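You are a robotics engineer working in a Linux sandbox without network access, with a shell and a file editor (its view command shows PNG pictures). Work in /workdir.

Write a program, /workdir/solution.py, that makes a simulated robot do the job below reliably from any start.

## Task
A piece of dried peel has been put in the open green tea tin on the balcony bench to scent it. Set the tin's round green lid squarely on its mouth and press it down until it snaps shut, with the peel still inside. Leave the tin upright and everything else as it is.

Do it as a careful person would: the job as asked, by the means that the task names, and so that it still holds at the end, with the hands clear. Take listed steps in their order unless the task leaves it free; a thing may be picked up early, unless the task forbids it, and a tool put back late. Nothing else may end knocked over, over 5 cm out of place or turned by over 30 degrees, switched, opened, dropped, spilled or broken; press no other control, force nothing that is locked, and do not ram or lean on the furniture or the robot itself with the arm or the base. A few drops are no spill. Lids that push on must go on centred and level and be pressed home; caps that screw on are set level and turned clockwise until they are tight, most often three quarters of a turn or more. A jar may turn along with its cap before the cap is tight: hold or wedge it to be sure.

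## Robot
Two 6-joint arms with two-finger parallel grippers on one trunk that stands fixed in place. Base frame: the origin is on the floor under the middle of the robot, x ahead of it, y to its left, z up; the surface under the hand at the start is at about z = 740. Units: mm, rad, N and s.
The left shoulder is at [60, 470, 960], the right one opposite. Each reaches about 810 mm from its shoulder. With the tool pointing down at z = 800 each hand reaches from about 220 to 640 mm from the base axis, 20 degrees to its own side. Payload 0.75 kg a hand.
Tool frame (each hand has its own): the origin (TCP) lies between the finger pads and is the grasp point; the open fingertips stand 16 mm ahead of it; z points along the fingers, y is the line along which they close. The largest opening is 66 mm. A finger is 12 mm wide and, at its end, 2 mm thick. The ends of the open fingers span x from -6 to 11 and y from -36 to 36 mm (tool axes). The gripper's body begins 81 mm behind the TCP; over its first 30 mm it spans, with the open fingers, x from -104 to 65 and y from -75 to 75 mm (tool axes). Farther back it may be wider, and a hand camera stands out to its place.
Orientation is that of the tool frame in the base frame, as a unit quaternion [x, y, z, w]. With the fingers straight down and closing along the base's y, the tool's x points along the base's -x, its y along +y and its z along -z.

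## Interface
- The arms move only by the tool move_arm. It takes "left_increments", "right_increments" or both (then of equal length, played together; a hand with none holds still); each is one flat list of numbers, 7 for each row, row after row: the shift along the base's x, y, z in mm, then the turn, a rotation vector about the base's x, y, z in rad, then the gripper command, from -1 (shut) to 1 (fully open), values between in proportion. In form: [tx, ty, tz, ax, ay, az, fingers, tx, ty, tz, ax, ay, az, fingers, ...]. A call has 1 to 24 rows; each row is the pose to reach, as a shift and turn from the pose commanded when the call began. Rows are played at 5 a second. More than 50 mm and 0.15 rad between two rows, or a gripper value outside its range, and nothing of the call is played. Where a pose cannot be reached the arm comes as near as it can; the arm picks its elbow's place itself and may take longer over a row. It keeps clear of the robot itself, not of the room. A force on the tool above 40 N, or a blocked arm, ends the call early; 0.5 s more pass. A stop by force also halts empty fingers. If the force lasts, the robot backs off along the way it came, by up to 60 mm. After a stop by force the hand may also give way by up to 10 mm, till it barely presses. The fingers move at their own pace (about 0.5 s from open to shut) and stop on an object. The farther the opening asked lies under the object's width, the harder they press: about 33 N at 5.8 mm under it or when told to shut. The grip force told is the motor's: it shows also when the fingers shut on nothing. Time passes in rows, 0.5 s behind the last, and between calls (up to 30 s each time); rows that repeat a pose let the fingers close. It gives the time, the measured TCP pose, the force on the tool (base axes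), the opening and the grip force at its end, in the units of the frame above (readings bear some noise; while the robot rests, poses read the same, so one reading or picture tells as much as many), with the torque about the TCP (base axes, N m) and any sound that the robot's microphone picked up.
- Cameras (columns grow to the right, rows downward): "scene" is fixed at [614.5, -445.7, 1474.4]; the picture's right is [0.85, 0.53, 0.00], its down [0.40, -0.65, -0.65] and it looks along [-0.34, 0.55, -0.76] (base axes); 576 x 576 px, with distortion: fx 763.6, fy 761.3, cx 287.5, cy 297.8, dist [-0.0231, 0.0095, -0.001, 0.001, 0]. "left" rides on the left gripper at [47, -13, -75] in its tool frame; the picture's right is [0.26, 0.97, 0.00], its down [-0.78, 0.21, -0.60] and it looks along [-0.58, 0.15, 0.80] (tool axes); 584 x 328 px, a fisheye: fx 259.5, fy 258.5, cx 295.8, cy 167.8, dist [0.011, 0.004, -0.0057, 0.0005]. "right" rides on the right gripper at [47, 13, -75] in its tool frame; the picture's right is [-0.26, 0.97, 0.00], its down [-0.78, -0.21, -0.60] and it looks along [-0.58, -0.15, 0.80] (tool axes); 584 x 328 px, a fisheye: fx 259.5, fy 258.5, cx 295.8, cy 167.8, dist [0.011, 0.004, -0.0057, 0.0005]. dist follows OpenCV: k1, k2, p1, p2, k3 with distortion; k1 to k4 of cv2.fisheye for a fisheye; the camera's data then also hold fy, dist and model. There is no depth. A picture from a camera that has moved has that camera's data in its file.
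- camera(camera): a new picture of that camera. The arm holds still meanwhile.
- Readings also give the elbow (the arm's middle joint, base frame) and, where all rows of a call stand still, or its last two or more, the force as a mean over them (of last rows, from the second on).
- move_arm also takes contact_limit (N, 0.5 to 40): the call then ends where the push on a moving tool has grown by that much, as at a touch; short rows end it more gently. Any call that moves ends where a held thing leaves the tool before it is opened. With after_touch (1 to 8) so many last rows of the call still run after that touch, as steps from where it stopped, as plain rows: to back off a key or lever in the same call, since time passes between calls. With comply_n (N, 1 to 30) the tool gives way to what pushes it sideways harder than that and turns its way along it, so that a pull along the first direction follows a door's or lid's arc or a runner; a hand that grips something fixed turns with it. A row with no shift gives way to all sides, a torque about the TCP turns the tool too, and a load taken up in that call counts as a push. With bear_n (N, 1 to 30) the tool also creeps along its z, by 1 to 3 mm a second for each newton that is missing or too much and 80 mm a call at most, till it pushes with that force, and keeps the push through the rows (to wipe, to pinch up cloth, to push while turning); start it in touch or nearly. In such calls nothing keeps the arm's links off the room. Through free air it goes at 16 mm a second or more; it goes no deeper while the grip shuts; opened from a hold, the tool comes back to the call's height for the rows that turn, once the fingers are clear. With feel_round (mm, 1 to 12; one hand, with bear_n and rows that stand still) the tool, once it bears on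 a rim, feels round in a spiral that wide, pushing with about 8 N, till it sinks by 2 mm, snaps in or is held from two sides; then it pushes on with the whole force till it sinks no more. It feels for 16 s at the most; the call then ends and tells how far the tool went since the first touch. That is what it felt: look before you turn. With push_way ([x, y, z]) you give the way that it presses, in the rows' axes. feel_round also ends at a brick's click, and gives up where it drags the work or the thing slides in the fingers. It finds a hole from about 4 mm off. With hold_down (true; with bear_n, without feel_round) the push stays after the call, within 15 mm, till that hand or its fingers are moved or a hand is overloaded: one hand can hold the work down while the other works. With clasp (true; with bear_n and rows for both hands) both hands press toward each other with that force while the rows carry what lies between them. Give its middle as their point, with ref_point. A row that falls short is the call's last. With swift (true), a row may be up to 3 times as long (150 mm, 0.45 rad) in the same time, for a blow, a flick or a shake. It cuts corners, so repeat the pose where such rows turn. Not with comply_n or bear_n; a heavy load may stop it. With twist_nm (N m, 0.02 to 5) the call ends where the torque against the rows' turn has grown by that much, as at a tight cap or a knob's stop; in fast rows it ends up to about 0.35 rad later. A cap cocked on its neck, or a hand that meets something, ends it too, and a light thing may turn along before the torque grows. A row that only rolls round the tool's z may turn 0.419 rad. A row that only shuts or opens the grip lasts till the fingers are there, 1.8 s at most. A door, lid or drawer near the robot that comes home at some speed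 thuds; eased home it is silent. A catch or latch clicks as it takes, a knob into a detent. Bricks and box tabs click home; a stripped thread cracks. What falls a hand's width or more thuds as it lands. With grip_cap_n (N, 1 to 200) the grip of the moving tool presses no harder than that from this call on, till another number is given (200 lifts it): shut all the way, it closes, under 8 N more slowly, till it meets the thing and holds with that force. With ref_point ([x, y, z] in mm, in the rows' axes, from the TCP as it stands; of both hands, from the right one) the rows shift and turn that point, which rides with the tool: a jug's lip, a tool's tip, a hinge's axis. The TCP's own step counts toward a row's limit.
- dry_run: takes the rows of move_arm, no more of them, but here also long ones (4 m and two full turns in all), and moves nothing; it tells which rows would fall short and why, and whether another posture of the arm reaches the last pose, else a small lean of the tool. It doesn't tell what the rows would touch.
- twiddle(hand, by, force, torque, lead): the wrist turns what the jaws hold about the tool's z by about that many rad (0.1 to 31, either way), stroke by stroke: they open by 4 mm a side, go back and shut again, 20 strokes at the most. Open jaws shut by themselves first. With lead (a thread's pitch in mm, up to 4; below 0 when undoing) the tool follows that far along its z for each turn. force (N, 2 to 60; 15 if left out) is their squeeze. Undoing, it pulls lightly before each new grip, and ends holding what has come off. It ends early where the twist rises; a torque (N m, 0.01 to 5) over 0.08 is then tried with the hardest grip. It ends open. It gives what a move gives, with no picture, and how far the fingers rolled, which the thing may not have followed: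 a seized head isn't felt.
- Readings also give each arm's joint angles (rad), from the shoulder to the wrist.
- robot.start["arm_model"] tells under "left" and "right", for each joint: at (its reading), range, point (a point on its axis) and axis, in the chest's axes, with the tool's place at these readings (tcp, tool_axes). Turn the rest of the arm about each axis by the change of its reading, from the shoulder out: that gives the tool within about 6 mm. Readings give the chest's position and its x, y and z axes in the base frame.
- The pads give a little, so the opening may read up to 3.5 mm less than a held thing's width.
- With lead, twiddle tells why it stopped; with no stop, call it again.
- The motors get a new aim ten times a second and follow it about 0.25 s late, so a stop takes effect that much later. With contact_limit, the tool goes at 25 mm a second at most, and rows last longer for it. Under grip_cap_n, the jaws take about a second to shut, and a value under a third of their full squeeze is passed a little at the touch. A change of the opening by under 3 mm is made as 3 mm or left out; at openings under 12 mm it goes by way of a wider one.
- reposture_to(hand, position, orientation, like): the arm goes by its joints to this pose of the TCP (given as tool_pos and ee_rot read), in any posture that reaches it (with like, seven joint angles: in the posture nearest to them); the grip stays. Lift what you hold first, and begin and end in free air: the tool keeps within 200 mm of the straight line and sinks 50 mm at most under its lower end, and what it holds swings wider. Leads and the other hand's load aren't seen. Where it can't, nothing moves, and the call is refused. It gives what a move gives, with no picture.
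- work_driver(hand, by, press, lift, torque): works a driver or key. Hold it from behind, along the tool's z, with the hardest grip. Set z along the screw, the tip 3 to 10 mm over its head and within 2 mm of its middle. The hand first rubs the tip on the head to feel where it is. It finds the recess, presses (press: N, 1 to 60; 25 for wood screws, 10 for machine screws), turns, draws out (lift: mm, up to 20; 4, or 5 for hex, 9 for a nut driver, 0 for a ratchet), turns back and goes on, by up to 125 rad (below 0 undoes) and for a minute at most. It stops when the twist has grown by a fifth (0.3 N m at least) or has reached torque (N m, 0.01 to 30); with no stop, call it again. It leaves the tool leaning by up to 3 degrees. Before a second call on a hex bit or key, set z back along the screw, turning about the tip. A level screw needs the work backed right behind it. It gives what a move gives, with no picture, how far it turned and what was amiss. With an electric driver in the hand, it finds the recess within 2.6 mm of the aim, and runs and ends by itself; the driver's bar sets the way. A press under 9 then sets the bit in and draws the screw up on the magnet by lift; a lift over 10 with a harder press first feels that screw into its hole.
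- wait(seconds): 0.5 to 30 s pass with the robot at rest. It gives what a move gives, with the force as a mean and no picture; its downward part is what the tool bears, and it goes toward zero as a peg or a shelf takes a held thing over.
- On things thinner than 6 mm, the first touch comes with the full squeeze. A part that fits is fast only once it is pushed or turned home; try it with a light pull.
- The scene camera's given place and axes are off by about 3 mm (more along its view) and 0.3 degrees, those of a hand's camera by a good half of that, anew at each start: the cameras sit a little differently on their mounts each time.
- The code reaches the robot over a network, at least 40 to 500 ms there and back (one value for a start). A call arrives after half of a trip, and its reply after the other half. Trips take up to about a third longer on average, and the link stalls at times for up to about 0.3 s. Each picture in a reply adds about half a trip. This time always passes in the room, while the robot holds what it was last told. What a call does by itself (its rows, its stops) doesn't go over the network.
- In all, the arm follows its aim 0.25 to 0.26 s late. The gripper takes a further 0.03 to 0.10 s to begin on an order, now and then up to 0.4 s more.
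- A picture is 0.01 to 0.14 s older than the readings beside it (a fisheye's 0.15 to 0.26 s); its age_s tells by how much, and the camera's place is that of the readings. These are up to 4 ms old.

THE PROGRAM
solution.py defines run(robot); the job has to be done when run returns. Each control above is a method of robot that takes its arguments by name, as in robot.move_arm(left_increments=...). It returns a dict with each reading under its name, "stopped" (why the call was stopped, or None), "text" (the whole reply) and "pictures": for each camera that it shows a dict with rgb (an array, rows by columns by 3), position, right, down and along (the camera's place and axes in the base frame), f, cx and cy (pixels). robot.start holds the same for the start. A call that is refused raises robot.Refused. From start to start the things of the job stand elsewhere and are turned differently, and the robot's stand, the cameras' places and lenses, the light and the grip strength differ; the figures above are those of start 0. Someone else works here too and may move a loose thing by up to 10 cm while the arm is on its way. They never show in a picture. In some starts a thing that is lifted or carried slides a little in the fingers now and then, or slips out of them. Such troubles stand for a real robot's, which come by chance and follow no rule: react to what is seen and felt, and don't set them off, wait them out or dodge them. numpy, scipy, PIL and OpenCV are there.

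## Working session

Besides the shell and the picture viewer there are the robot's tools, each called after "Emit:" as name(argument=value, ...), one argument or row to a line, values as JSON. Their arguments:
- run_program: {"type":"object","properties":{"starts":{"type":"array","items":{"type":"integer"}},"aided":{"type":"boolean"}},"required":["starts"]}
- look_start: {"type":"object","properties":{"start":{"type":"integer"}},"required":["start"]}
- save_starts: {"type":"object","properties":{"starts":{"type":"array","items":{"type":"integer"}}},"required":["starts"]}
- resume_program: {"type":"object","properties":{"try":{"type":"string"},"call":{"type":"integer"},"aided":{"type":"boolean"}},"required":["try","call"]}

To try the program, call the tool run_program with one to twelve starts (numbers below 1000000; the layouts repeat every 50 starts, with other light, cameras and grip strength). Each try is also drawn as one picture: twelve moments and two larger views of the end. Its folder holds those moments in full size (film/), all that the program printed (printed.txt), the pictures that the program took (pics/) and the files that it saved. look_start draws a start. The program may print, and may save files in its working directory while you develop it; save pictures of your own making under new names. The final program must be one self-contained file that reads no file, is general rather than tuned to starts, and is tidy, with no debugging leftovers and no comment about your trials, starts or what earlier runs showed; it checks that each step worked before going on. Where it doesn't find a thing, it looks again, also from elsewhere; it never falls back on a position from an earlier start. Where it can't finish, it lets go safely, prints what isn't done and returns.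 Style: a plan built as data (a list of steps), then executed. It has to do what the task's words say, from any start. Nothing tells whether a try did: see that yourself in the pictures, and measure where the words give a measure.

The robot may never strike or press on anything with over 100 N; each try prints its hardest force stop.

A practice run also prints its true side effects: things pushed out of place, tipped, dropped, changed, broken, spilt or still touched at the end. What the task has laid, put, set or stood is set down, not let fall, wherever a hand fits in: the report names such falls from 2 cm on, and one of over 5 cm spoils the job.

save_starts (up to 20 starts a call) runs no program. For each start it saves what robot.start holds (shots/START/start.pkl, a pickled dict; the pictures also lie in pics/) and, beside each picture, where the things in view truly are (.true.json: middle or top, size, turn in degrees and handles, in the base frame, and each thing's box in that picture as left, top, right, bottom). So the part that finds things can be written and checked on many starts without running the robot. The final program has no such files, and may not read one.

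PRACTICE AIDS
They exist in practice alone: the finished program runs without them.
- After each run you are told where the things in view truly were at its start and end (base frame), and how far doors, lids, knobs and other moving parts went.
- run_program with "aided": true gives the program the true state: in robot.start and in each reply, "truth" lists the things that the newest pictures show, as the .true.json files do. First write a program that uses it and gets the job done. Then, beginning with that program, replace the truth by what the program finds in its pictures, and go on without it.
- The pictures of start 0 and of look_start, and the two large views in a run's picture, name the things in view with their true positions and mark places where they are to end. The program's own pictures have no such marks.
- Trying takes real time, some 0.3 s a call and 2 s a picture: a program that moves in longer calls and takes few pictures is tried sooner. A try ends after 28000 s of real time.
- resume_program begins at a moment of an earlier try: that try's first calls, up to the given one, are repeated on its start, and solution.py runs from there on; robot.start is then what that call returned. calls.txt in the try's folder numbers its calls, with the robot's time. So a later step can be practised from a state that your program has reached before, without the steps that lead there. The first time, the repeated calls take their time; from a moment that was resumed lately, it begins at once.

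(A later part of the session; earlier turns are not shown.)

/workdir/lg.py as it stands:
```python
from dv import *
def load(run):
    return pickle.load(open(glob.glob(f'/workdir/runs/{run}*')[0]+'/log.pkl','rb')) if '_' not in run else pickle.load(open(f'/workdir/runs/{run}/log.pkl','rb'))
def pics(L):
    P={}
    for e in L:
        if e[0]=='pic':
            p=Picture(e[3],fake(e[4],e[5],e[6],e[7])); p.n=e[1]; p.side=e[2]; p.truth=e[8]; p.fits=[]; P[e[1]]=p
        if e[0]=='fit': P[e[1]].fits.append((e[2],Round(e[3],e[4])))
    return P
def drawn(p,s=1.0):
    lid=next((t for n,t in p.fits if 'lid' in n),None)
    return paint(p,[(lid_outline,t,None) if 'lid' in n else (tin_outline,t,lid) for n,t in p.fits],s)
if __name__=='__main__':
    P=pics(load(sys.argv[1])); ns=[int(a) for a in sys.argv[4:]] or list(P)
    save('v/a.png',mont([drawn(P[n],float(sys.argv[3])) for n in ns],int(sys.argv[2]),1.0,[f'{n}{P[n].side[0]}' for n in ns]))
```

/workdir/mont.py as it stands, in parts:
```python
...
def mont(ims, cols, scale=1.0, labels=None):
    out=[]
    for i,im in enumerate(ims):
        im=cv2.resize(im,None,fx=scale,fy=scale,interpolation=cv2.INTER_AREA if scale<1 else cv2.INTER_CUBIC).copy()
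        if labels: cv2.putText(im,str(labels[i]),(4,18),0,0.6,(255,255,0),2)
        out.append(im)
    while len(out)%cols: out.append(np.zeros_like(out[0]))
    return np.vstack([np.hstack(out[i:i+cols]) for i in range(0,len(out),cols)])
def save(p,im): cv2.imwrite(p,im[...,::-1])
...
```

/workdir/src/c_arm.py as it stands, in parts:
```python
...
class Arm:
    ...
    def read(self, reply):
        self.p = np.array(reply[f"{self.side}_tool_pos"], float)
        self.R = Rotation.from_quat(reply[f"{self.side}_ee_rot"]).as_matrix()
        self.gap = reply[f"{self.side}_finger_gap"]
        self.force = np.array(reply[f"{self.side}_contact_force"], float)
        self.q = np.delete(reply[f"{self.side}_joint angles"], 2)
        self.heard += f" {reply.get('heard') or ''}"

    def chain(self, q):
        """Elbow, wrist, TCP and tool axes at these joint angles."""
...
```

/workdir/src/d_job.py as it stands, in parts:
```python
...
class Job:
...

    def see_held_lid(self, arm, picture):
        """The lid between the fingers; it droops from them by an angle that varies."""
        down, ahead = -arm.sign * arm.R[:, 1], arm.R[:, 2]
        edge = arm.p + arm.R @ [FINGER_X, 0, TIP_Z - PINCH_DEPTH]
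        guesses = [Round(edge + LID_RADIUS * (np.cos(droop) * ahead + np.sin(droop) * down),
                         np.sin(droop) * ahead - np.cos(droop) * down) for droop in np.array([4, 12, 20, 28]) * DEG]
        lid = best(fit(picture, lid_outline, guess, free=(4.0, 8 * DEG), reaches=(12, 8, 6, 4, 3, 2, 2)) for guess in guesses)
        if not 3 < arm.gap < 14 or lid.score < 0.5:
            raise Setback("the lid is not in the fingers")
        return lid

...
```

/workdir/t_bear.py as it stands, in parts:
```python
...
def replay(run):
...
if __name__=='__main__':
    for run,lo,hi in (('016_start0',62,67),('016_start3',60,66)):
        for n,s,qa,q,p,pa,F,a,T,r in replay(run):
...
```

Emit:
run_program(
  starts=[1,2,4,5,6,7,8,9,10,11,12,13],
  aided=true,
)

```text
start 1: the program ran to its end; ended at 63 s after 38 calls; force stops 0; side effects: none; picture: runs/017_start1/film.png
truly, at the start (base frame, mm): green tea tin middle [480.0, -35.0, 803.0], turned 90.0 degrees; dried peel middle [480.0, -35.0, 749.0], turned 90.0 degrees; lid middle [460.0, 80.0, 777.0], turned 90.0 degrees; clothes peg middle [300.0, -315.0, 745.0], turned 120.0 degrees; laundry soap middle [460.0, 80.0, 756.0], turned 90.0 degrees; clothes peg middle [554.0, -275.0, 749.0], turned 89.0 degrees; clothes peg middle [579.0, -280.0, 749.0], turned 90.0 degrees; clothes peg middle [554.0, -346.0, 749.0], turned 91.0 degrees; clothes peg middle [605.0, -282.0, 749.0], turned 91.0 degrees; clothes peg middle [580.0, -347.0, 749.0], turned 92.0 degrees; clothes peg middle [630.0, -276.0, 749.0], turned 90.0 degrees; peg basket middle [600.0, -345.0, 765.0], turned 90.0 degrees; iron heat dial middle [380.0, 395.0, 819.0], turned to 0.0 degrees (shut 0.0, open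 270.0); clothes peg middle [605.0, -354.0, 749.0], turned 88.0 degrees; clothes peg middle [631.0, -347.0, 749.0], turned 92.0 degrees; iron middle [380.0, 380.0, 816.0], turned 90.0 degrees
truly, at the end (base frame, mm): 
truly, parts that move: iron heat dial turns from 0 (shut) to 270 (open) degrees: 0 at the start, 0 to 0 on the way, 0 at the end
the lid is not where it was
END t=63 lid [377, -16, 905]/69 tin [482, -39, 803]/0 cpu 13 nudges 0 surveys 1

start 2: the program ran to its end; ended at 164 s after 103 calls; force stops 0; side effects: none; picture: runs/017_start2/film.png
truly, at the start (base frame, mm): green tea tin middle [480.0, -164.0, 803.0], turned 90.0 degrees; lid middle [460.0, 80.0, 777.0], turned 90.0 degrees; dried peel middle [480.0, -164.0, 749.0], turned 90.0 degrees; laundry soap middle [460.0, 80.0, 756.0], turned 90.0 degrees; clothes peg middle [300.0, -444.0, 745.0], turned 120.0 degrees; iron heat dial middle [380.0, 395.0, 819.0], turned to 0.0 degrees (shut 0.0, open 270.0); clothes peg middle [554.0, -404.0, 749.0], turned 89.0 degrees; mill water cup middle [410.0, -520.0, 783.0], turned 90.0 degrees; clothes peg middle [579.0, -409.0, 749.0], turned 90.0 degrees; iron middle [380.0, 380.0, 816.0], turned 90.0 degrees; soaked bean cup middle [300.0, -540.0, 783.0], turned 90.0 degrees; clothes peg middle [605.0, -411.0, 749.0], turned 91.0 degrees; clothes peg middle [630.0, -405.0, 749.0], turned 90.0 degrees; spring onion pot middle [680.0, 220.0, 919.0], turned 90.0 degrees; clothes peg middle [579.0, -477.0, 749.0], turned 92.0 degrees; peg basket middle [600.0, -474.0, 765.0], turned 90.0 degrees
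truly, at the end (base frame, mm): green tea tin middle [469.0, -165.0, 803.0], turned 93.0 degrees; lid middle [469.0, -165.0, 866.0], turned 46.0 degrees; laundry soap middle [458.0, 80.0, 756.0], turned 89.0 degrees; clothes peg middle [300.0, -444.0, 745.0], turned 120.0 degrees; clothes peg middle [554.0, -404.0, 749.0], turned 89.0 degrees; mill water cup middle [410.0, -520.0, 783.0], turned 90.0 degrees; clothes peg middle [579.0, -409.0, 749.0], turned 90.0 degrees; soaked bean cup middle [300.0, -540.0, 783.0], turned 90.0 degrees; clothes peg middle [605.0, -411.0, 749.0], turned 91.0 degrees; clothes peg middle [554.0, -475.0, 749.0], turned 91.0 degrees; iron heat dial middle [380.0, 395.0, 819.0], turned to 0.0 degrees (shut 0.0, open 270.0); clothes peg middle [630.0, -405.0, 749.0], turned 90.0 degrees; clothes peg middle [579.0, -477.0, 749.0], turned 92.0 degrees; peg basket middle [600.0, -474.0, 765.0], turned 90.0 degrees; iron middle [380.0, 380.0, 816.0], turned 90.0 degrees; clothes peg middle [605.0, -483.0, 749.0], turned 88.0 degrees
truly, parts that move: iron heat dial turns from 0 (shut) to 270 (open) degrees: 0 at the start, 0 to 0 on the way, 0 at the end
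END t=164 lid [469, -165, 866]/0 tin [469, -165, 803]/0 cpu 18 nudges 3 surveys 1

start 4: the program ran to its end; ended at 63 s after 36 calls; force stops 0; side effects: none; picture: runs/017_start4/film.png
truly, at the start (base frame, mm): green tea tin middle [480.0, -230.0, 803.0], turned 90.0 degrees; lid middle [460.0, 30.0, 777.0], turned 90.0 degrees; laundry soap middle [460.0, 30.0, 756.0], turned 90.0 degrees; dried peel middle [480.0, -230.0, 749.0], turned 90.0 degrees; iron heat dial middle [380.0, 345.0, 819.0], turned to 0.0 degrees (shut 0.0, open 270.0); iron middle [380.0, 330.0, 816.0], turned 90.0 degrees; clothes peg middle [300.0, -510.0, 745.0], turned 120.0 degrees; dry towel middle [540.0, -137.0, 1495.0], its own corners [[550.0, -257.0, 1360.0], [561.0, -20.0, 1368.0], [526.0, -22.0, 1358.0], [525.0, -257.0, 1364.0]], 8% lying open
truly, at the end (base frame, mm): green tea tin middle [480.0, -230.0, 803.0], turned 90.0 degrees; lid middle [454.0, -230.0, 868.0], turned 84.0 degrees; iron heat dial middle [380.0, 345.0, 819.0], turned to 0.0 degrees (shut 0.0, open 270.0); dried peel middle [480.0, -230.0, 749.0], turned 90.0 degrees; iron middle [380.0, 330.0, 816.0], turned 90.0 degrees; clothes peg middle [300.0, -510.0, 745.0], turned 120.0 degrees; laundry soap middle [457.0, 29.0, 756.0], turned 91.0 degrees; mill water cup middle [410.0, -570.0, 783.0], turned 90.0 degrees; soaked bean cup middle [300.0, -590.0, 783.0], turned 90.0 degrees; clothes peg middle [554.0, -470.0, 749.0], turned 89.0 degrees; clothes peg middle [579.0, -475.0, 749.0], turned 90.0 degrees; iron cord middle [609.0, 341.0, 772.0]
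truly, parts that move: iron heat dial turns from 0 (shut) to 270 (open) degrees: 0 at the start, 0 to 0 on the way, 0 at the end
the tin is not where it was
END t=63 lid [454, -230, 868]/13 tin [480, -230, 803]/0 cpu 12 nudges 0 surveys 1

start 5: the program ran to its end; ended at 76 s after 46 calls; force stops 0; side effects: none; picture: runs/017_start5/film.png
truly, at the start (base frame, mm): green tea tin middle [530.0, -34.0, 803.0], turned 90.0 degrees; lid middle [510.0, 80.0, 777.0], turned 90.0 degrees; iron heat dial middle [430.0, 395.0, 819.0], turned to 0.0 degrees (shut 0.0, open 270.0); laundry soap middle [510.0, 80.0, 756.0], turned 90.0 degrees; dried peel middle [530.0, -34.0, 749.0], turned 90.0 degrees; clothes peg middle [350.0, -314.0, 745.0], turned 120.0 degrees; iron middle [430.0, 380.0, 816.0], turned 90.0 degrees; clothes peg middle [604.0, -274.0, 749.0], turned 89.0 degrees
truly, at the end (base frame, mm): 
truly, parts that move: iron heat dial turns from 0 (shut) to 270 (open) degrees: 0 at the start, 0 to 0 on the way, 0 at the end
the lid is not where it was
END t=76 lid [401, 8, 908]/134 tin [536, -42, 803]/0 cpu 26 nudges 0 surveys 1

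start 6: the program ran to its end; ended at 3 s after 4 calls; force stops 0; side effects: none; picture: runs/017_start6/film.png
truly, at the start (base frame, mm): green tea tin middle [480.0, -75.0, 803.0], turned 90.0 degrees; clothes peg middle [529.0, -329.0, 749.0], turned 89.0 degrees; lid middle [460.0, 30.0, 777.0], turned 90.0 degrees; clothes peg middle [554.0, -315.0, 749.0], turned 89.0 degrees; clothes peg middle [528.0, -397.0, 749.0], turned 90.0 degrees; clothes peg middle [579.0, -320.0, 749.0], turned 90.0 degrees; clothes peg middle [554.0, -386.0, 749.0], turned 91.0 degrees; laundry soap middle [460.0, 30.0, 756.0], turned 90.0 degrees; clothes peg middle [300.0, -355.0, 745.0], turned 120.0 degrees; clothes peg middle [605.0, -322.0, 749.0], turned 91.0 degrees; clothes peg middle [579.0, -388.0, 749.0], turned 92.0 degrees; peg basket middle [600.0, -385.0, 765.0], turned 90.0 degrees; clothes peg middle [630.0, -316.0, 749.0], turned 90.0 degrees; clothes peg middle [605.0, -394.0, 749.0], turned 88.0 degrees; clothes peg middle [631.0, -388.0, 749.0], turned 92.0 degrees; clothes peg middle [579.0, -459.0, 749.0], turned 91.0 degrees
truly, at the end (base frame, mm): green tea tin middle [480.0, -75.0, 803.0], turned 90.0 degrees; iron heat dial middle [380.0, 345.0, 819.0], turned to 0.0 degrees (shut 0.0, open 270.0); lid middle [460.0, 30.0, 777.0], turned 90.0 degrees; iron middle [380.0, 330.0, 816.0], turned 90.0 degrees; laundry soap middle [460.0, 30.0, 756.0], turned 90.0 degrees; clothes peg middle [300.0, -355.0, 745.0], turned 120.0 degrees; clothes peg middle [554.0, -315.0, 749.0], turned 89.0 degrees
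truly, parts that move: iron heat dial turns from 0 (shut) to 270 (open) degrees: 0 at the start, 0 to 0 on the way, 0 at the end
n pinch
    arm, yaw = self.pinch_way()
               ~~~~~~~~~~~~~~^^
  File "solution.py", line 939, in g
    try: r=f(s,*a,**k)
           ~^^^^^^^^^^
  File "solution.py", line 685, in pinch_way
    R, room = attitude(yaw, PINCH_PITCH, arm.sign * np.pi / 2), overhang(self.soap, yaw)
                                                                ~~~~~~~~^^^^^^^^^^^^^^^^
  File "solution.py", line 409, in overhang
    free &= (np.abs((tips - soap[0]) @ about_z(soap[1]))[:, :2] > SOAP_SIZE[:2] / 2).any(1)
                            ~~~~^^^
TypeError: 'NoneType' object is not subscriptable

END t=3 lid [460, 30, 777]/0 tin [480, -75, 803]/0 cpu 7 nudges 0 surveys 1

start 7: the program ran to its end; ended at 113 s after 70 calls; force stops 0; side effects: none; picture: runs/017_start7/film.png
truly, at the start (base frame, mm): green tea tin middle [530.0, -112.0, 803.0], turned 90.0 degrees; lid middle [510.0, 80.0, 777.0], turned 90.0 degrees; laundry soap middle [510.0, 80.0, 756.0], turned 90.0 degrees; iron heat dial middle [430.0, 395.0, 819.0], turned to 0.0 degrees (shut 0.0, open 270.0); dried peel middle [530.0, -112.0, 749.0], turned 90.0 degrees; clothes peg middle [350.0, -392.0, 745.0], turned 120.0 degrees; iron middle [430.0, 380.0, 816.0], turned 90.0 degrees
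truly, at the end (base frame, mm): green tea tin middle [533.0, -114.0, 803.0], turned 90.0 degrees; lid middle [533.0, -114.0, 866.0], turned 54.0 degrees; laundry soap middle [509.0, 80.0, 756.0], turned 90.0 degrees; clothes peg middle [350.0, -392.0, 745.0], turned 120.0 degrees; clothes peg middle [604.0, -352.0, 749.0], turned 89.0 degrees; clothes peg middle [629.0, -357.0, 749.0], turned 90.0 degrees; iron heat dial middle [430.0, 395.0, 819.0], turned to 0.0 degrees (shut 0.0, open 270.0); clothes peg middle [655.0, -359.0, 749.0], turned 91.0 degrees; clothes peg middle [604.0, -423.0, 749.0], turned 91.0 degrees; clothes peg middle [680.0, -353.0, 749.0], turned 90.0 degrees; iron middle [430.0, 380.0, 816.0], turned 90.0 degrees; clothes peg middle [629.0, -425.0, 749.0], turned 92.0 degrees; peg basket middle [650.0, -422.0, 765.0], turned 90.0 degrees; clothes peg middle [655.0, -431.0, 749.0], turned 88.0 degrees; clothes peg middle [681.0, -425.0, 749.0], turned 92.0 degrees; clothes peg middle [604.0, -494.0, 749.0], turned 89.0 degrees
truly, parts that move: iron heat dial turns from 0 (shut) to 270 (open) degrees: 0 at the start, 0 to 0 on the way, 0 at the end
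END t=113 lid [533, -114, 866]/0 tin [533, -114, 803]/0 cpu 15 nudges 1 surveys 1

start 8: the program ran to its end; ended at 132 s after 75 calls; force stops 0; side effects: none; picture: runs/017_start8/film.png
truly, at the start (base frame, mm): green tea tin middle [480.0, -170.0, 803.0], turned 90.0 degrees; lid middle [460.0, 30.0, 777.0], turned 90.0 degrees; laundry soap middle [460.0, 30.0, 756.0], turned 90.0 degrees; dried peel middle [480.0, -170.0, 749.0], turned 90.0 degrees; iron heat dial middle [380.0, 345.0, 819.0], turned to 0.0 degrees (shut 0.0, open 270.0); iron middle [380.0, 330.0, 816.0], turned 90.0 degrees; clothes peg middle [300.0, -450.0, 745.0], turned 120.0 degrees
truly, at the end (base frame, mm): green tea tin middle [480.0, -169.0, 803.0], turned 89.0 degrees; lid middle [480.0, -169.0, 866.0], turned 79.0 degrees; laundry soap middle [460.0, 30.0, 756.0], turned 90.0 degrees; iron heat dial middle [380.0, 345.0, 819.0], turned to 0.0 degrees (shut 0.0, open 270.0); clothes peg middle [300.0, -450.0, 745.0], turned 120.0 degrees; clothes peg middle [529.0, -424.0, 749.0], turned 89.0 degrees; iron middle [380.0, 330.0, 816.0], turned 90.0 degrees; clothes peg middle [554.0, -410.0, 749.0], turned 89.0 degrees; clothes peg middle [579.0, -415.0, 749.0], turned 90.0 degrees; clothes peg middle [528.0, -492.0, 749.0], turned 90.0 degrees; clothes peg middle [605.0, -417.0, 749.0], turned 91.0 degrees; mill water cup middle [410.0, -570.0, 783.0], turned 90.0 degrees; clothes peg middle [554.0, -481.0, 749.0], turned 91.0 degrees; spring onion pot middle [680.0, 170.0, 919.0], turned 90.0 degrees; clothes peg middle [630.0, -411.0, 749.0], turned 90.0 degrees; clothes peg middle [579.0, -483.0, 749.0], turned 92.0 degrees
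truly, parts that move: iron heat dial turns from 0 (shut) to 270 (open) degrees: 0 at the start, 0 to 0 on the way, 0 at the end
END t=132 lid [480, -169, 866]/0 tin [480, -169, 803]/0 cpu 16 nudges 1 surveys 1

start 9: the program ran to its end; ended at 113 s after 75 calls; force stops 0; side effects: none; picture: runs/017_start9/film.png
truly, at the start (base frame, mm): green tea tin middle [442.0, -70.0, 803.0], turned 90.0 degrees; lid middle [460.0, 80.0, 777.0], turned 90.0 degrees; laundry soap middle [460.0, 80.0, 756.0], turned 90.0 degrees; dried peel middle [442.0, -70.0, 749.0], turned 90.0 degrees; iron heat dial middle [380.0, 395.0, 819.0], turned to 0.0 degrees (shut 0.0, open 270.0); iron middle [380.0, 380.0, 816.0], turned 90.0 degrees; clothes peg middle [262.0, -350.0, 745.0], turned 120.0 degrees; spring onion pot middle [680.0, 220.0, 919.0], turned 90.0 degrees; clothes peg middle [491.0, -324.0, 749.0], turned 89.0 degrees; clothes peg middle [516.0, -310.0, 749.0], turned 89.0 degrees; clothes peg middle [541.0, -315.0, 749.0], turned 90.0 degrees; clothes peg middle [490.0, -392.0, 749.0], turned 90.0 degrees
truly, at the end (base frame, mm): green tea tin middle [446.0, -72.0, 803.0], turned 90.0 degrees; lid middle [446.0, -72.0, 866.0], turned 73.0 degrees; laundry soap middle [459.0, 80.0, 756.0], turned 89.0 degrees; iron heat dial middle [380.0, 395.0, 819.0], turned to 0.0 degrees (shut 0.0, open 270.0); clothes peg middle [262.0, -350.0, 745.0], turned 120.0 degrees; clothes peg middle [516.0, -310.0, 749.0], turned 89.0 degrees; clothes peg middle [541.0, -315.0, 749.0], turned 90.0 degrees; iron middle [380.0, 380.0, 816.0], turned 90.0 degrees; clothes peg middle [567.0, -317.0, 749.0], turned 91.0 degrees; clothes peg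 middle [516.0, -381.0, 749.0], turned 91.0 degrees; clothes peg middle [592.0, -311.0, 749.0], turned 90.0 degrees; clothes peg middle [542.0, -382.0, 749.0], turned 92.0 degrees; peg basket middle [562.0, -380.0, 765.0], turned 90.0 degrees; clothes peg middle [567.0, -389.0, 749.0], turned 88.0 degrees; clothes peg middle [593.0, -382.0, 749.0], turned 92.0 degrees; clothes peg middle [516.0, -452.0, 749.0], turned 89.0 degrees
truly, parts that move: iron heat dial turns from 0 (shut) to 270 (open) degrees: 0 at the start, 0 to 0 on the way, 0 at the end
the lid does not sit square
END t=113 lid [446, -72, 866]/0 tin [446, -72, 803]/0 cpu 18 nudges 1 surveys 1

start 10: the program ran to its end; ended at 80 s after 38 calls; force stops 0; side effects: tea caddy/cap is still touched; picture: runs/017_start10/film.png
truly, at the start (base frame, mm): green tea tin middle [530.0, -155.0, 803.0], turned 90.0 degrees; lid middle [510.0, 30.0, 777.0], turned 90.0 degrees; dried peel middle [530.0, -155.0, 749.0], turned 90.0 degrees; laundry soap middle [510.0, 30.0, 756.0], turned 90.0 degrees; clothes peg middle [350.0, -435.0, 745.0], turned 120.0 degrees; iron heat dial middle [430.0, 345.0, 819.0], turned to 0.0 degrees (shut 0.0, open 270.0); clothes peg middle [604.0, -395.0, 749.0], turned 89.0 degrees; iron middle [430.0, 330.0, 816.0], turned 90.0 degrees; clothes peg middle [629.0, -400.0, 749.0], turned 90.0 degrees; mill water cup middle [460.0, -570.0, 783.0], turned 90.0 degrees; soaked bean cup middle [350.0, -590.0, 783.0], turned 90.0 degrees
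truly, at the end (base frame, mm): green tea tin middle [536.0, -162.0, 803.0], turned 90.0 degrees; lid middle [423.0, -65.0, 920.0], turned 51.0 degrees; laundry soap middle [510.0, 30.0, 756.0], turned 90.0 degrees; dried peel middle [536.0, -162.0, 749.0], turned 91.0 degrees; clothes peg middle [350.0, -435.0, 745.0], turned 120.0 degrees; soaked bean cup middle [350.0, -590.0, 783.0], turned 90.0 degrees; mill water cup middle [460.0, -570.0, 783.0], turned 90.0 degrees; spring onion pot middle [730.0, 170.0, 919.0], turned 90.0 degrees; iron heat dial middle [430.0, 345.0, 819.0], turned to 0.0 degrees (shut 0.0, open 270.0)
truly, parts that move: iron heat dial turns from 0 (shut) to 270 (open) degrees: 0 at the start, 0 to 0 on the way, 0 at the end
the lid is not where it was
END t=79 lid [416, -59, 920]/106 tin [536, -162, 803]/0 cpu 11 nudges 0 surveys 1

start 11: the program ran to its end; ended at 45 s after 27 calls; force stops 0; side effects: tea caddy/cap is still touched; picture: runs/017_start11/film.png
truly, at the start (base frame, mm): green tea tin middle [480.0, -196.0, 803.0], turned 90.0 degrees; lid middle [460.0, 30.0, 777.0], turned 90.0 degrees; laundry soap middle [460.0, 30.0, 756.0], turned 90.0 degrees; iron heat dial middle [380.0, 345.0, 819.0], turned to 0.0 degrees (shut 0.0, open 270.0); dried peel middle [480.0, -196.0, 749.0], turned 90.0 degrees; iron middle [380.0, 330.0, 816.0], turned 90.0 degrees; clothes peg middle [300.0, -476.0, 745.0], turned 120.0 degrees; spring onion pot middle [680.0, 170.0, 919.0], turned 90.0 degrees; mill water cup middle [410.0, -570.0, 783.0], turned 90.0 degrees; clothes peg middle [529.0, -450.0, 749.0], turned 89.0 degrees; clothes peg middle [554.0, -436.0, 749.0], turned 89.0 degrees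; soaked bean cup middle [300.0, -590.0, 783.0], turned 90.0 degrees; clothes peg middle [579.0, -441.0, 749.0], turned 90.0 degrees; clothes peg middle [528.0, -518.0, 749.0], turned 90.0 degrees; clothes peg middle [554.0, -507.0, 749.0], turned 91.0 degrees; clothes peg middle [605.0, -443.0, 749.0], turned 91.0 degrees
truly, at the end (base frame, mm): green tea tin middle [480.0, -196.0, 803.0], turned 90.0 degrees; lid middle [428.0, -192.0, 988.0], turned 85.0 degrees; dried peel middle [480.0, -196.0, 749.0], turned 90.0 degrees; iron heat dial middle [380.0, 345.0, 819.0], turned to 0.0 degrees (shut 0.0, open 270.0); iron middle [380.0, 330.0, 816.0], turned 90.0 degrees; laundry soap middle [459.0, 30.0, 756.0], turned 90.0 degrees; clothes peg middle [529.0, -450.0, 749.0], turned 89.0 degrees; clothes peg middle [554.0, -436.0, 749.0], turned 89.0 degrees; clothes peg middle [579.0, -441.0, 749.0], turned 90.0 degrees; clothes peg middle [605.0, -443.0, 749.0], turned 91.0 degrees; clothes peg middle [630.0, -437.0, 749.0], turned 90.0 degrees; clothes peg middle [528.0, -518.0, 749.0], turned 90.0 degrees; clothes peg middle [554.0, -507.0, 749.0], turned 91.0 degrees; clothes peg middle [579.0, -509.0, 749.0], turned 92.0 degrees; iron cord middle [609.0, 341.0, 772.0]; peg basket middle [600.0, -506.0, 765.0], turned 90.0 degrees
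truly, parts that move: iron heat dial turns from 0 (shut) to 270 (open) degrees: 0 at the start, 0 to 0 on the way, 0 at the end
the tin is not where it was
END t=45 lid [428, -192, 988]/13 tin [480, -196, 803]/0 cpu 10 nudges 0 surveys 1

start 12: the program ran to its end; ended at 76 s after 42 calls; force stops 0; side effects: none; picture: runs/017_start12/film.png
truly, at the start (base frame, mm): green tea tin middle [480.0, -137.0, 803.0], turned 90.0 degrees; lid middle [460.0, 80.0, 777.0], turned 90.0 degrees; clothes peg middle [300.0, -417.0, 745.0], turned 120.0 degrees; clothes peg middle [529.0, -391.0, 749.0], turned 89.0 degrees; clothes peg middle [554.0, -377.0, 749.0], turned 89.0 degrees; laundry soap middle [460.0, 80.0, 756.0], turned 90.0 degrees; clothes peg middle [579.0, -382.0, 749.0], turned 90.0 degrees; mill water cup middle [410.0, -520.0, 783.0], turned 90.0 degrees; clothes peg middle [528.0, -459.0, 749.0], turned 90.0 degrees; clothes peg middle [605.0, -384.0, 749.0], turned 91.0 degrees; clothes peg middle [554.0, -448.0, 749.0], turned 91.0 degrees; clothes peg middle [630.0, -378.0, 749.0], turned 90.0 degrees; soaked bean cup middle [300.0, -540.0, 783.0], turned 90.0 degrees; clothes peg middle [579.0, -450.0, 749.0], turned 92.0 degrees; iron heat dial middle [380.0, 395.0, 819.0], turned to 0.0 degrees (shut 0.0, open 270.0); peg basket middle [600.0, -447.0, 765.0], turned 90.0 degrees
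truly, at the end (base frame, mm): green tea tin middle [483.0, -142.0, 803.0], turned 90.0 degrees; lid middle [434.0, -110.0, 781.0], turned 62.0 degrees; laundry soap middle [460.0, 80.0, 756.0], turned 90.0 degrees; clothes peg middle [300.0, -417.0, 745.0], turned 120.0 degrees; soaked bean cup middle [300.0, -540.0, 783.0], turned 90.0 degrees; mill water cup middle [410.0, -520.0, 783.0], turned 90.0 degrees; clothes peg middle [554.0, -377.0, 749.0], turned 89.0 degrees; clothes peg middle [554.0, -448.0, 749.0], turned 91.0 degrees; rice bowl middle [280.0, -670.0, 768.0], turned -90.0 degrees; clothes peg middle [579.0, -382.0, 749.0], turned 90.0 degrees; clothes peg middle [579.0, -450.0, 749.0], turned 92.0 degrees; clothes peg middle [554.0, -519.0, 749.0], turned 89.0 degrees
truly, parts that move: iron heat dial turns from 0 (shut) to 270 (open) degrees: 0 at the start, 0 to 0 on the way, 0 at the end
the lid is not where it was
END t=76 lid [434, -110, 781]/112 tin [483, -142, 803]/0 cpu 14 nudges 0 surveys 1

start 13: the program ran to its end; ended at 160 s after 95 calls; force stops 0; side effects: none; picture: runs/017_start13/film.png
truly, at the start (base frame, mm): green tea tin middle [480.0, -200.0, 803.0], turned 90.0 degrees; lid middle [460.0, 30.0, 777.0], turned 90.0 degrees; laundry soap middle [460.0, 30.0, 756.0], turned 90.0 degrees; clothes peg middle [529.0, -454.0, 749.0], turned 89.0 degrees; mill water cup middle [410.0, -570.0, 783.0], turned 90.0 degrees; clothes peg middle [554.0, -440.0, 749.0], turned 89.0 degrees; clothes peg middle [579.0, -445.0, 749.0], turned 90.0 degrees; clothes peg middle [300.0, -480.0, 745.0], turned 120.0 degrees; clothes peg middle [528.0, -522.0, 749.0], turned 90.0 degrees; clothes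 peg middle [554.0, -511.0, 749.0], turned 91.0 degrees; clothes peg middle [605.0, -447.0, 749.0], turned 91.0 degrees; soaked bean cup middle [300.0, -590.0, 783.0], turned 90.0 degrees; clothes peg middle [579.0, -513.0, 749.0], turned 92.0 degrees; dried peel middle [480.0, -200.0, 749.0], turned 90.0 degrees; peg basket middle [600.0, -510.0, 765.0], turned 90.0 degrees; clothes peg middle [630.0, -441.0, 749.0], turned 90.0 degrees
truly, at the end (base frame, mm): green tea tin middle [488.0, -199.0, 803.0], turned 90.0 degrees; lid middle [488.0, -199.0, 866.0], turned 81.0 degrees; laundry soap middle [459.0, 29.0, 756.0], turned 90.0 degrees; clothes peg middle [300.0, -480.0, 745.0], turned 120.0 degrees; clothes peg middle [529.0, -454.0, 749.0], turned 89.0 degrees; clothes peg middle [554.0, -440.0, 749.0], turned 89.0 degrees; clothes peg middle [579.0, -445.0, 749.0], turned 90.0 degrees; mill water cup middle [410.0, -570.0, 783.0], turned 90.0 degrees; iron heat dial middle [380.0, 345.0, 819.0], turned to 0.0 degrees (shut 0.0, open 270.0); clothes peg middle [605.0, -447.0, 749.0], turned 91.0 degrees; clothes peg middle [528.0, -522.0, 749.0], turned 90.0 degrees; clothes peg middle [554.0, -511.0, 749.0], turned 91.0 degrees; soaked bean cup middle [300.0, -590.0, 783.0], turned 90.0 degrees; clothes peg middle [630.0, -441.0, 749.0], turned 90.0 degrees; clothes peg middle [579.0, -513.0, 749.0], turned 92.0 degrees; iron middle [380.0, 330.0, 816.0], turned 90.0 degrees
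truly, parts that move: iron heat dial turns from 0 (shut) to 270 (open) degrees: 0 at the start, 0 to 0 on the way, 0 at the end
the lid does not sit square
END t=160 lid [488, -199, 866]/0 tin [488, -199, 803]/0 cpu 16 nudges 2 surveys 1
```

```bash
cd /workdir; for s in 1 5 10 12; do echo == $s; sed -n '/> lay/,$p' runs/017_start$s/trace.txt | grep -v see_lid_on | sed -E 's/\(pic([0-9]+),R\([^)]*\)(,[0-9]+)?\)/(pic\1)/' | tail -8 | cut -c1-170; done; python - <<'E'
from lg import *
ims=[];lab=[]
for s in (1,5,10,12):
    P=pics(load(f'017_start{s}')); ns=list(P)
    k=[n for n in ns if any(f[0]=='see_held_lid' for f in P[n].fits)][-1]; i=ns.index(k)
    for n in ns[i:i+3]: ims.append(drawn(P[n],1.0)); lab.append(f'{s}:{n}')
    while len(ims)%3: ims.append(ims[-1]*0); lab.append('')
save('v/a.png',mont(ims,3,1.0,lab))
E
```

```text
== 1
    see_tin (pic30) R([484.5 -49.2 864.2] ax[-1.7 -0.3] s0.70 v0.72) t=45 lid [465, -33, 889]/12 tin [480, -35, 803]/0
    see_lid (pic34) R([469.1 -49.6 870.8] ax[ 1.  -1.4] s0.99 v0.91) t=53 lid [466, -36, 872]/0 tin [482, -39, 804]/0
    see_tin (pic34) R([489.4 -54.  861.9] ax[-0.9 -0.3] s0.98 v0.32) t=53 lid [466, -36, 872]/0 tin [482, -39, 804]/0
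  X see_lid (pic37) Setback('the lid is not where it was') t=59 lid [377, -16, 905]/69 tin [482, -39, 803]/0
  X lay () Setback('the lid is not where it was') t=59 lid [377, -16, 905]/69 tin [482, -39, 803]/0
> withdraw call 37
   !! 38 None thud
    withdraw () None t=63 lid [377, -16, 905]/69 tin [482, -39, 803]/0
== 5
    see_tin (pic38) R([533.7 -37.1 869.3] ax[-1.3  2.5] s0.75 v0.58) t=60 lid [522, -30, 881]/5 tin [530, -34, 803]/0
    see_lid (pic42) R([529.3 -41.4 876.7] ax[1.7 1.1] s0.93 v0.92) t=68 lid [528, -39, 873]/1 tin [536, -41, 804]/0
    see_tin (pic42) R([539.3 -45.9 868.6] ax[-1.2  2.7] s1.00 v0.38) t=68 lid [528, -39, 873]/1 tin [536, -41, 804]/0
  X see_lid (pic45) Setback('the lid is not where it was') t=73 lid [401, 8, 908]/134 tin [536, -42, 803]/0
  X lay () Setback('the lid is not where it was') t=73 lid [401, 8, 908]/134 tin [536, -42, 803]/0
> withdraw call 45
   !! 46 None thud
    withdraw () None t=76 lid [401, 8, 908]/134 tin [536, -42, 803]/0
== 10
   held 30 [ 3.2  0.2 47.5] [  0.8 -57.3   1.4] s0.96 v0.66 gap 7.8 t=58 lid [523, -148, 879]/3 tin [530, -155, 803]/0
    see_tin (pic30) R([ 532.2 -149.   879.2] ax[-4.8  2.1] s0.76 v0.58) t=58 lid [523, -148, 879]/3 tin [530, -155, 803]/0
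    see_lid (pic34) R([ 530.  -148.4  885.2] ax[-2.6  0.4] s1.00 v0.92) t=68 lid [530, -156, 872]/1 tin [536, -162, 803]/0
    see_tin (pic34) R([ 538.1 -155.3  878.5] ax[-4.7  2.2] s0.96 v0.38) t=68 lid [530, -156, 872]/1 tin [536, -162, 803]/0
  X see_lid (pic37) Setback('the lid is not where it was') t=75 lid [441, -80, 900]/101 tin [536, -162, 803]/0
  X lay () Setback('the lid is not where it was') t=75 lid [441, -80, 900]/101 tin [536, -162, 803]/0
> withdraw call 37
    withdraw () None t=79 lid [416, -59, 920]/106 tin [536, -162, 803]/0
== 12
    see_tin (pic34) R([ 466.3 -164.1  871. ] ax[-2.7  1. ] s0.71 v0.63) t=56 lid [473, -131, 880]/6 tin [480, -137, 803]/0
    see_lid (pic38) R([ 459.5 -161.   878.5] ax[-1.1 -0.6] s1.00 v0.91) t=65 lid [476, -136, 872]/1 tin [483, -142, 803]/0
    see_tin (pic38) R([ 468.  -169.   871.3] ax[-3.   0.9] s0.95 v0.41) t=65 lid [476, -136, 872]/1 tin [483, -142, 803]/0
  X see_lid (pic41) Setback('the lid is not where it was') t=71 lid [396, -84, 907]/71 tin [483, -142, 803]/0
  X lay () Setback('the lid is not where it was') t=71 lid [396, -84, 907]/71 tin [483, -142, 803]/0
> withdraw call 41
   !! 42 None thud
    withdraw () None t=76 lid [434, -110, 781]/112 tin [483, -142, 803]/0
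```

View /workdir/v/a.png

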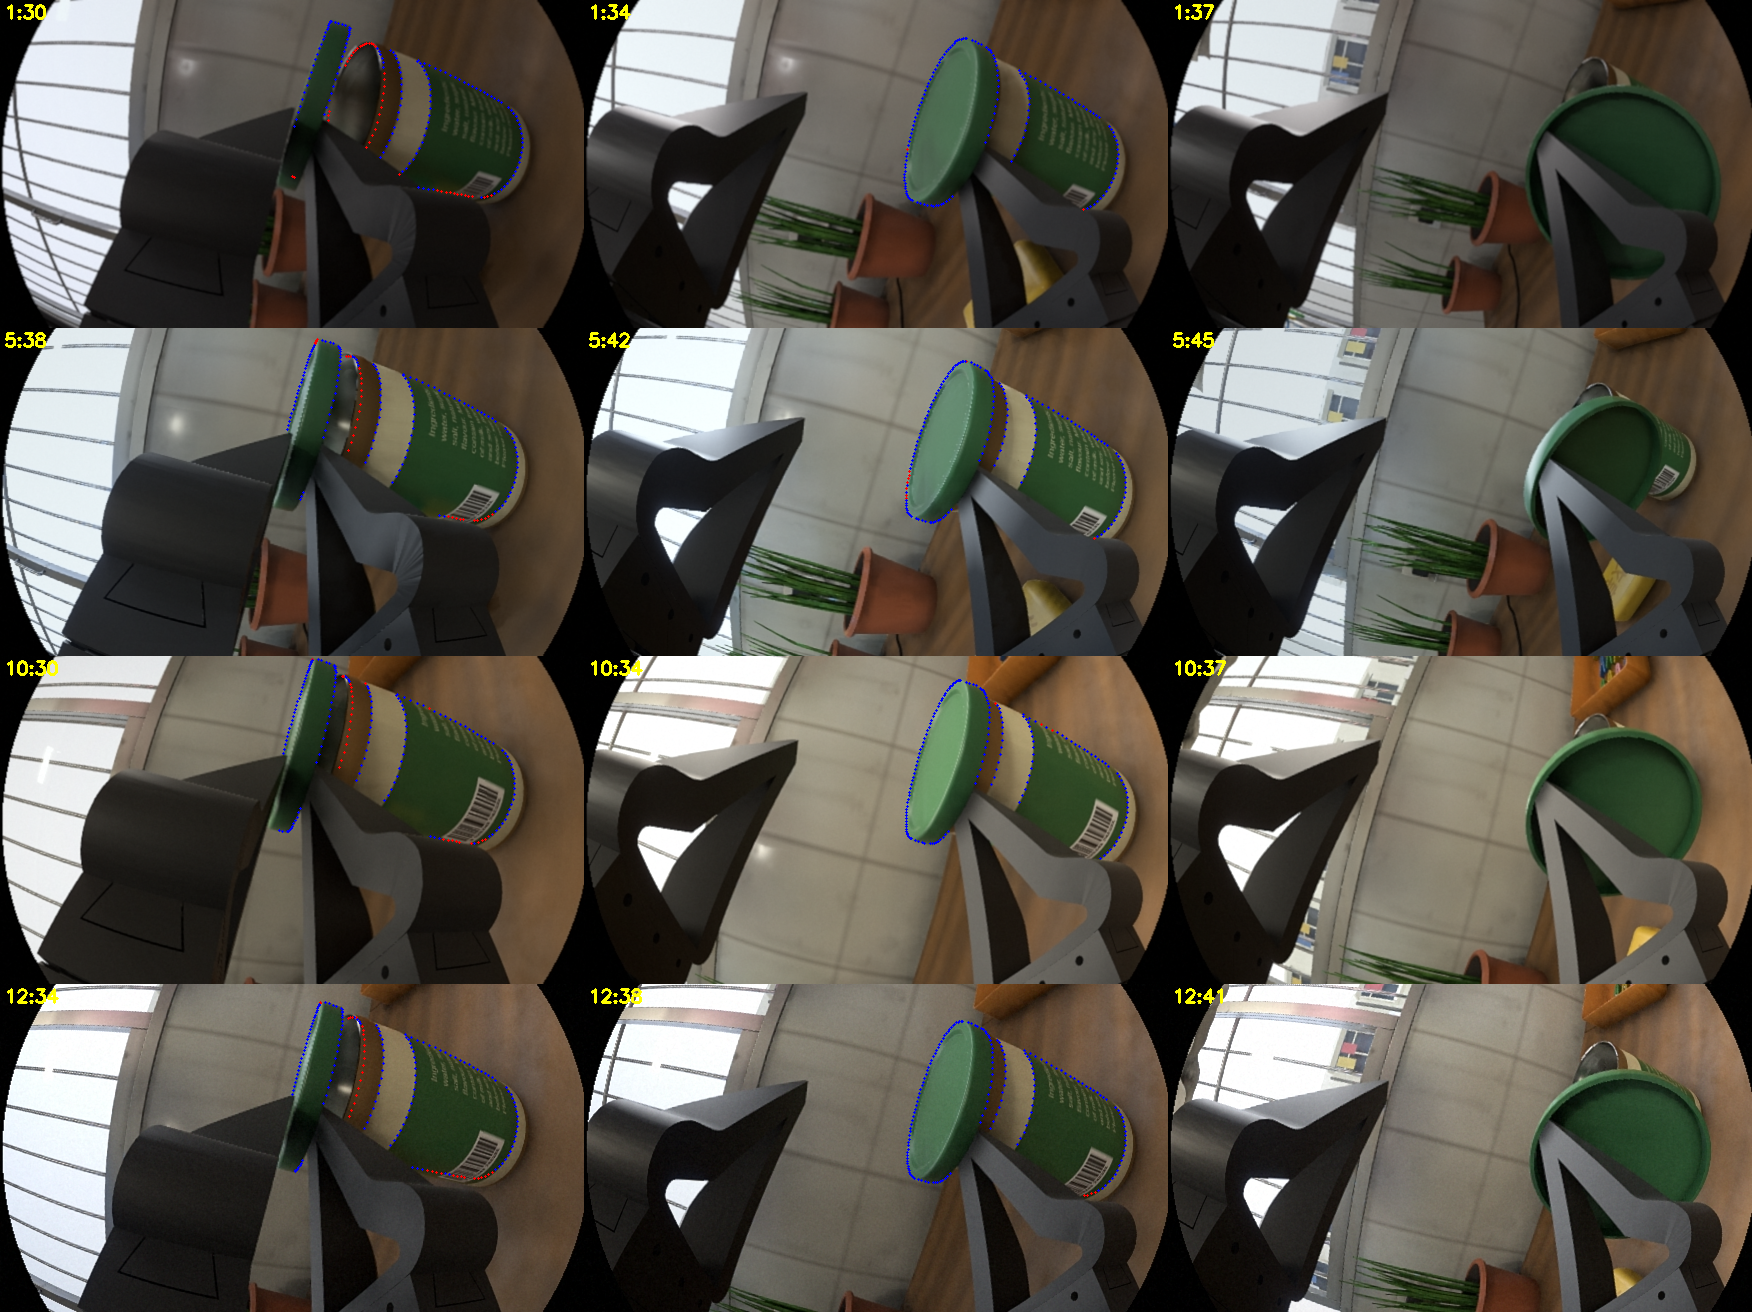

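```bash
cd /workdir; cat > t.py <<'E'
from t_bear import *
for run,lo,hi in (('017_start1',29,35),('017_start5',37,43),('017_start10',29,35),('016_start0',29,35)):
    print(run)
    P=pics(load(run))
    for n,s,qa,q,p,pa,F,a,T,r in replay(run):
        if lo<=n<=hi:
            R=a.chain(q)[3]; g=r[s+'_finger_gap']
            print(n,s,'e',(qa-q)*1e3,'p',p,'aim',pa,'low',p+R@[2,-a.sign*g/2,16.5],'gap',g,'lid',T['lid']['centre'],T['lid']['tilt'],'tin',T['green tea tin']['centre'],T['green tea tin']['tilt'])
    print(np.round(q,2).tolist())
E
python t.py
```

```text
017_start1
29 left e [ -5.1 -51.   -0.4  -9.1   5.5   5. ] p [424.5 -34.7 898.7] aim [427.5 -37.  929.9] low [439.8 -40.8 894.9] gap 6.3 lid [465.0, -33.0, 889.0] 12 tin [480.0, -35.0, 803.0] 0
31 left e [ -2.9  -8.  -11.5  -6.3  -0.9   2.5] p [426.8 -33.5 888.9] aim [429.2 -35.9 898.5] low [442.1 -39.6 885. ] gap 6.3 lid [468.0, -32.0, 879.0] 13 tin [480.0, -35.0, 803.0] 0
32 left e [ -0.4 -11.1  -1.7   1.2   7.7   4.3] p [427.5 -34.5 903.1] aim [427.8 -36.1 909.1] low [442.4 -40.4 870.3] gap 64.9 lid [465.0, -33.0, 872.0] 1 tin [480.0, -36.0, 803.0] 0
33 left e [ 2.6 25.5 -3.9 12.2 15.6  8.3] p [427.6 -37.4 901.6] aim [425.9 -37.8 883.7] low [443.9 -44.4 870.4] gap 63.6 lid [466.0, -36.0, 872.0] 0 tin [482.0, -39.0, 804.0] 0
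35 left e [  3.8 -44.8   1.8  -2.7  -8.9  -0.4] p [384.3 -25.4 902.9] aim [383.  -27.4 929.5] low [400.6 -32.6 870.5] gap 66.0 lid [425.0, -30.0, 872.0] 1 tin [482.0, -39.0, 803.0] 0
[1.43, 0.53, 1.75, 1.27, -1.3, 0.79]
017_start5
37 left e [ -1.  -50.5 -16.1   4.8  -1.2  -7.1] p [479.2 -14.6 887.9] aim [482.9 -18.7 925.4] low [493.8 -22.2 883.5] gap 7.6 lid [522.0, -30.0, 881.0] 5 tin [530.0, -34.0, 803.0] 0
39 left e [  3.4  -0.4 -12.  -12.1  -6.8  11.7] p [479.7 -15.  882. ] aim [479.1 -19.7 888.9] low [494.4 -22.5 877.8] gap 7.6 lid [523.0, -31.0, 875.0] 4 tin [530.0, -34.0, 804.0] 0
40 left e [ 0.6  0.5 -3.6 13.7 11.1 -3.5] p [481.4 -17.4 905.8] aim [481.7 -17.7 903.6] low [496.2 -26.4 874. ] gap 64.4 lid [524.0, -34.0, 873.0] 2 tin [532.0, -37.0, 803.0] 0
41 left e [ 2.6 24.5 -1.9  4.5  8.6 10. ] p [483.1 -21.6 904.8] aim [481.2 -22.  888.1] low [499.2 -31.6 874.1] gap 64.1 lid [528.0, -38.0, 873.0] 1 tin [536.0, -41.0, 804.0] 0
43 left e [  2.5 -51.4   7.5  -5.3  -7.9   3.5] p [442.5  -5.5 904.8] aim [441.4  -6.9 934.6] low [458.6 -15.5 873.2] gap 65.9 lid [487.0, -27.0, 872.0] 0 tin [536.0, -42.0, 803.0] 0
[1.25, 0.48, 1.86, 1.05, -1.17, 0.97]
017_start10
29 left e [ -0.3  -8.2 -10.9  -8.2   0.2  -0.8] p [ 486.9 -107.3  892.5] aim [ 487.7 -110.   903.5] low [ 498.5 -119.3  888.9] gap 7.8 lid [523.0, -148.0, 879.0] 3 tin [530.0, -155.0, 803.0] 0
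31 left e [ -3.2  -3.6  -9.4 -10.   -3.6   4.4] p [ 488.3 -108.7  887. ] aim [ 490.5 -109.6  894.8] low [ 499.8 -120.8  883.5] gap 7.7 lid [524.0, -149.0, 874.0] 3 tin [530.0, -155.0, 804.0] 0
32 left e [ 0.7 -5.2  1.2  2.   5.4 -0.3] p [ 489.8 -110.9  911.8] aim [ 489.3 -111.4  913.9] low [ 503.4 -123.8  880.7] gap 64.6 lid [526.0, -152.0, 872.0] 1 tin [532.0, -158.0, 803.0] 0
33 left e [-2.2 16.1  0.7 10.  10.2 -6.3] p [ 491.7 -113.8  910.7] aim [ 493.  -111.7  896.4] low [ 506.4 -128.   880.9] gap 64.2 lid [530.0, -156.0, 872.0] 1 tin [536.0, -162.0, 803.0] 0
35 left e [  1.5 -56.7   6.5  -7.7  -8.5   1.9] p [457.1 -85.8 911.7] aim [455.9 -87.2 949.5] low [ 472.  -100.1  881.2] gap 65.9 lid [495.0, -129.0, 872.0] 0 tin [536.0, -162.0, 803.0] 0
[1.11, 0.57, 1.76, 0.5, -0.97, 1.2]
016_start0
29 left e [ -0.3  -5.3 -13.6  -0.2  -1.3   3.5] p [447.6 -84.4 884. ] aim [449.3 -87.1 893.2] low [459.9 -95.4 879.6] gap 7.5 lid [468.0, -124.0, 884.0] 5 tin [480.0, -133.0, 803.0] 0
31 left e [ -2.2  -3.8 -10.8  -0.4   0.   -3.6] p [449.7 -87.1 874.6] aim [452.1 -88.6 881.5] low [461.9 -98.1 870. ] gap 7.5 lid [470.0, -127.0, 875.0] 5 tin [480.0, -133.0, 803.0] 0
32 left e [  1.6 -29.3  -7.8   1.3  -6.7  -5. ] p [450.  -87.1 874.7] aim [451.3 -90.4 898.7] low [460.6 -97.4 841. ] gap 65.7 lid [469.0, -126.0, 870.0] 10 tin [480.0, -133.0, 803.0] 0
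33 left e [ 1.9 -6.9 -1.3 -6.8 -3.5 -0.2] p [448.8 -85.5 869.3] aim [447.9 -87.5 875.6] low [459.4 -96.  835.6] gap 65.7 lid [469.0, -126.0, 870.0] 10 tin [480.0, -133.0, 803.0] 0
35 left e [  1.7 -47.1  -0.5  -4.8 -11.    3.5] p [412.3 -59.9 871. ] aim [413.  -63.6 903.2] low [422.8 -70.5 837.3] gap 65.7 lid [469.0, -126.0, 870.0] 10 tin [480.0, -133.0, 803.0] 0
[0.66, -0.14, 2.01, 0.01, 0.78, -0.0]
```

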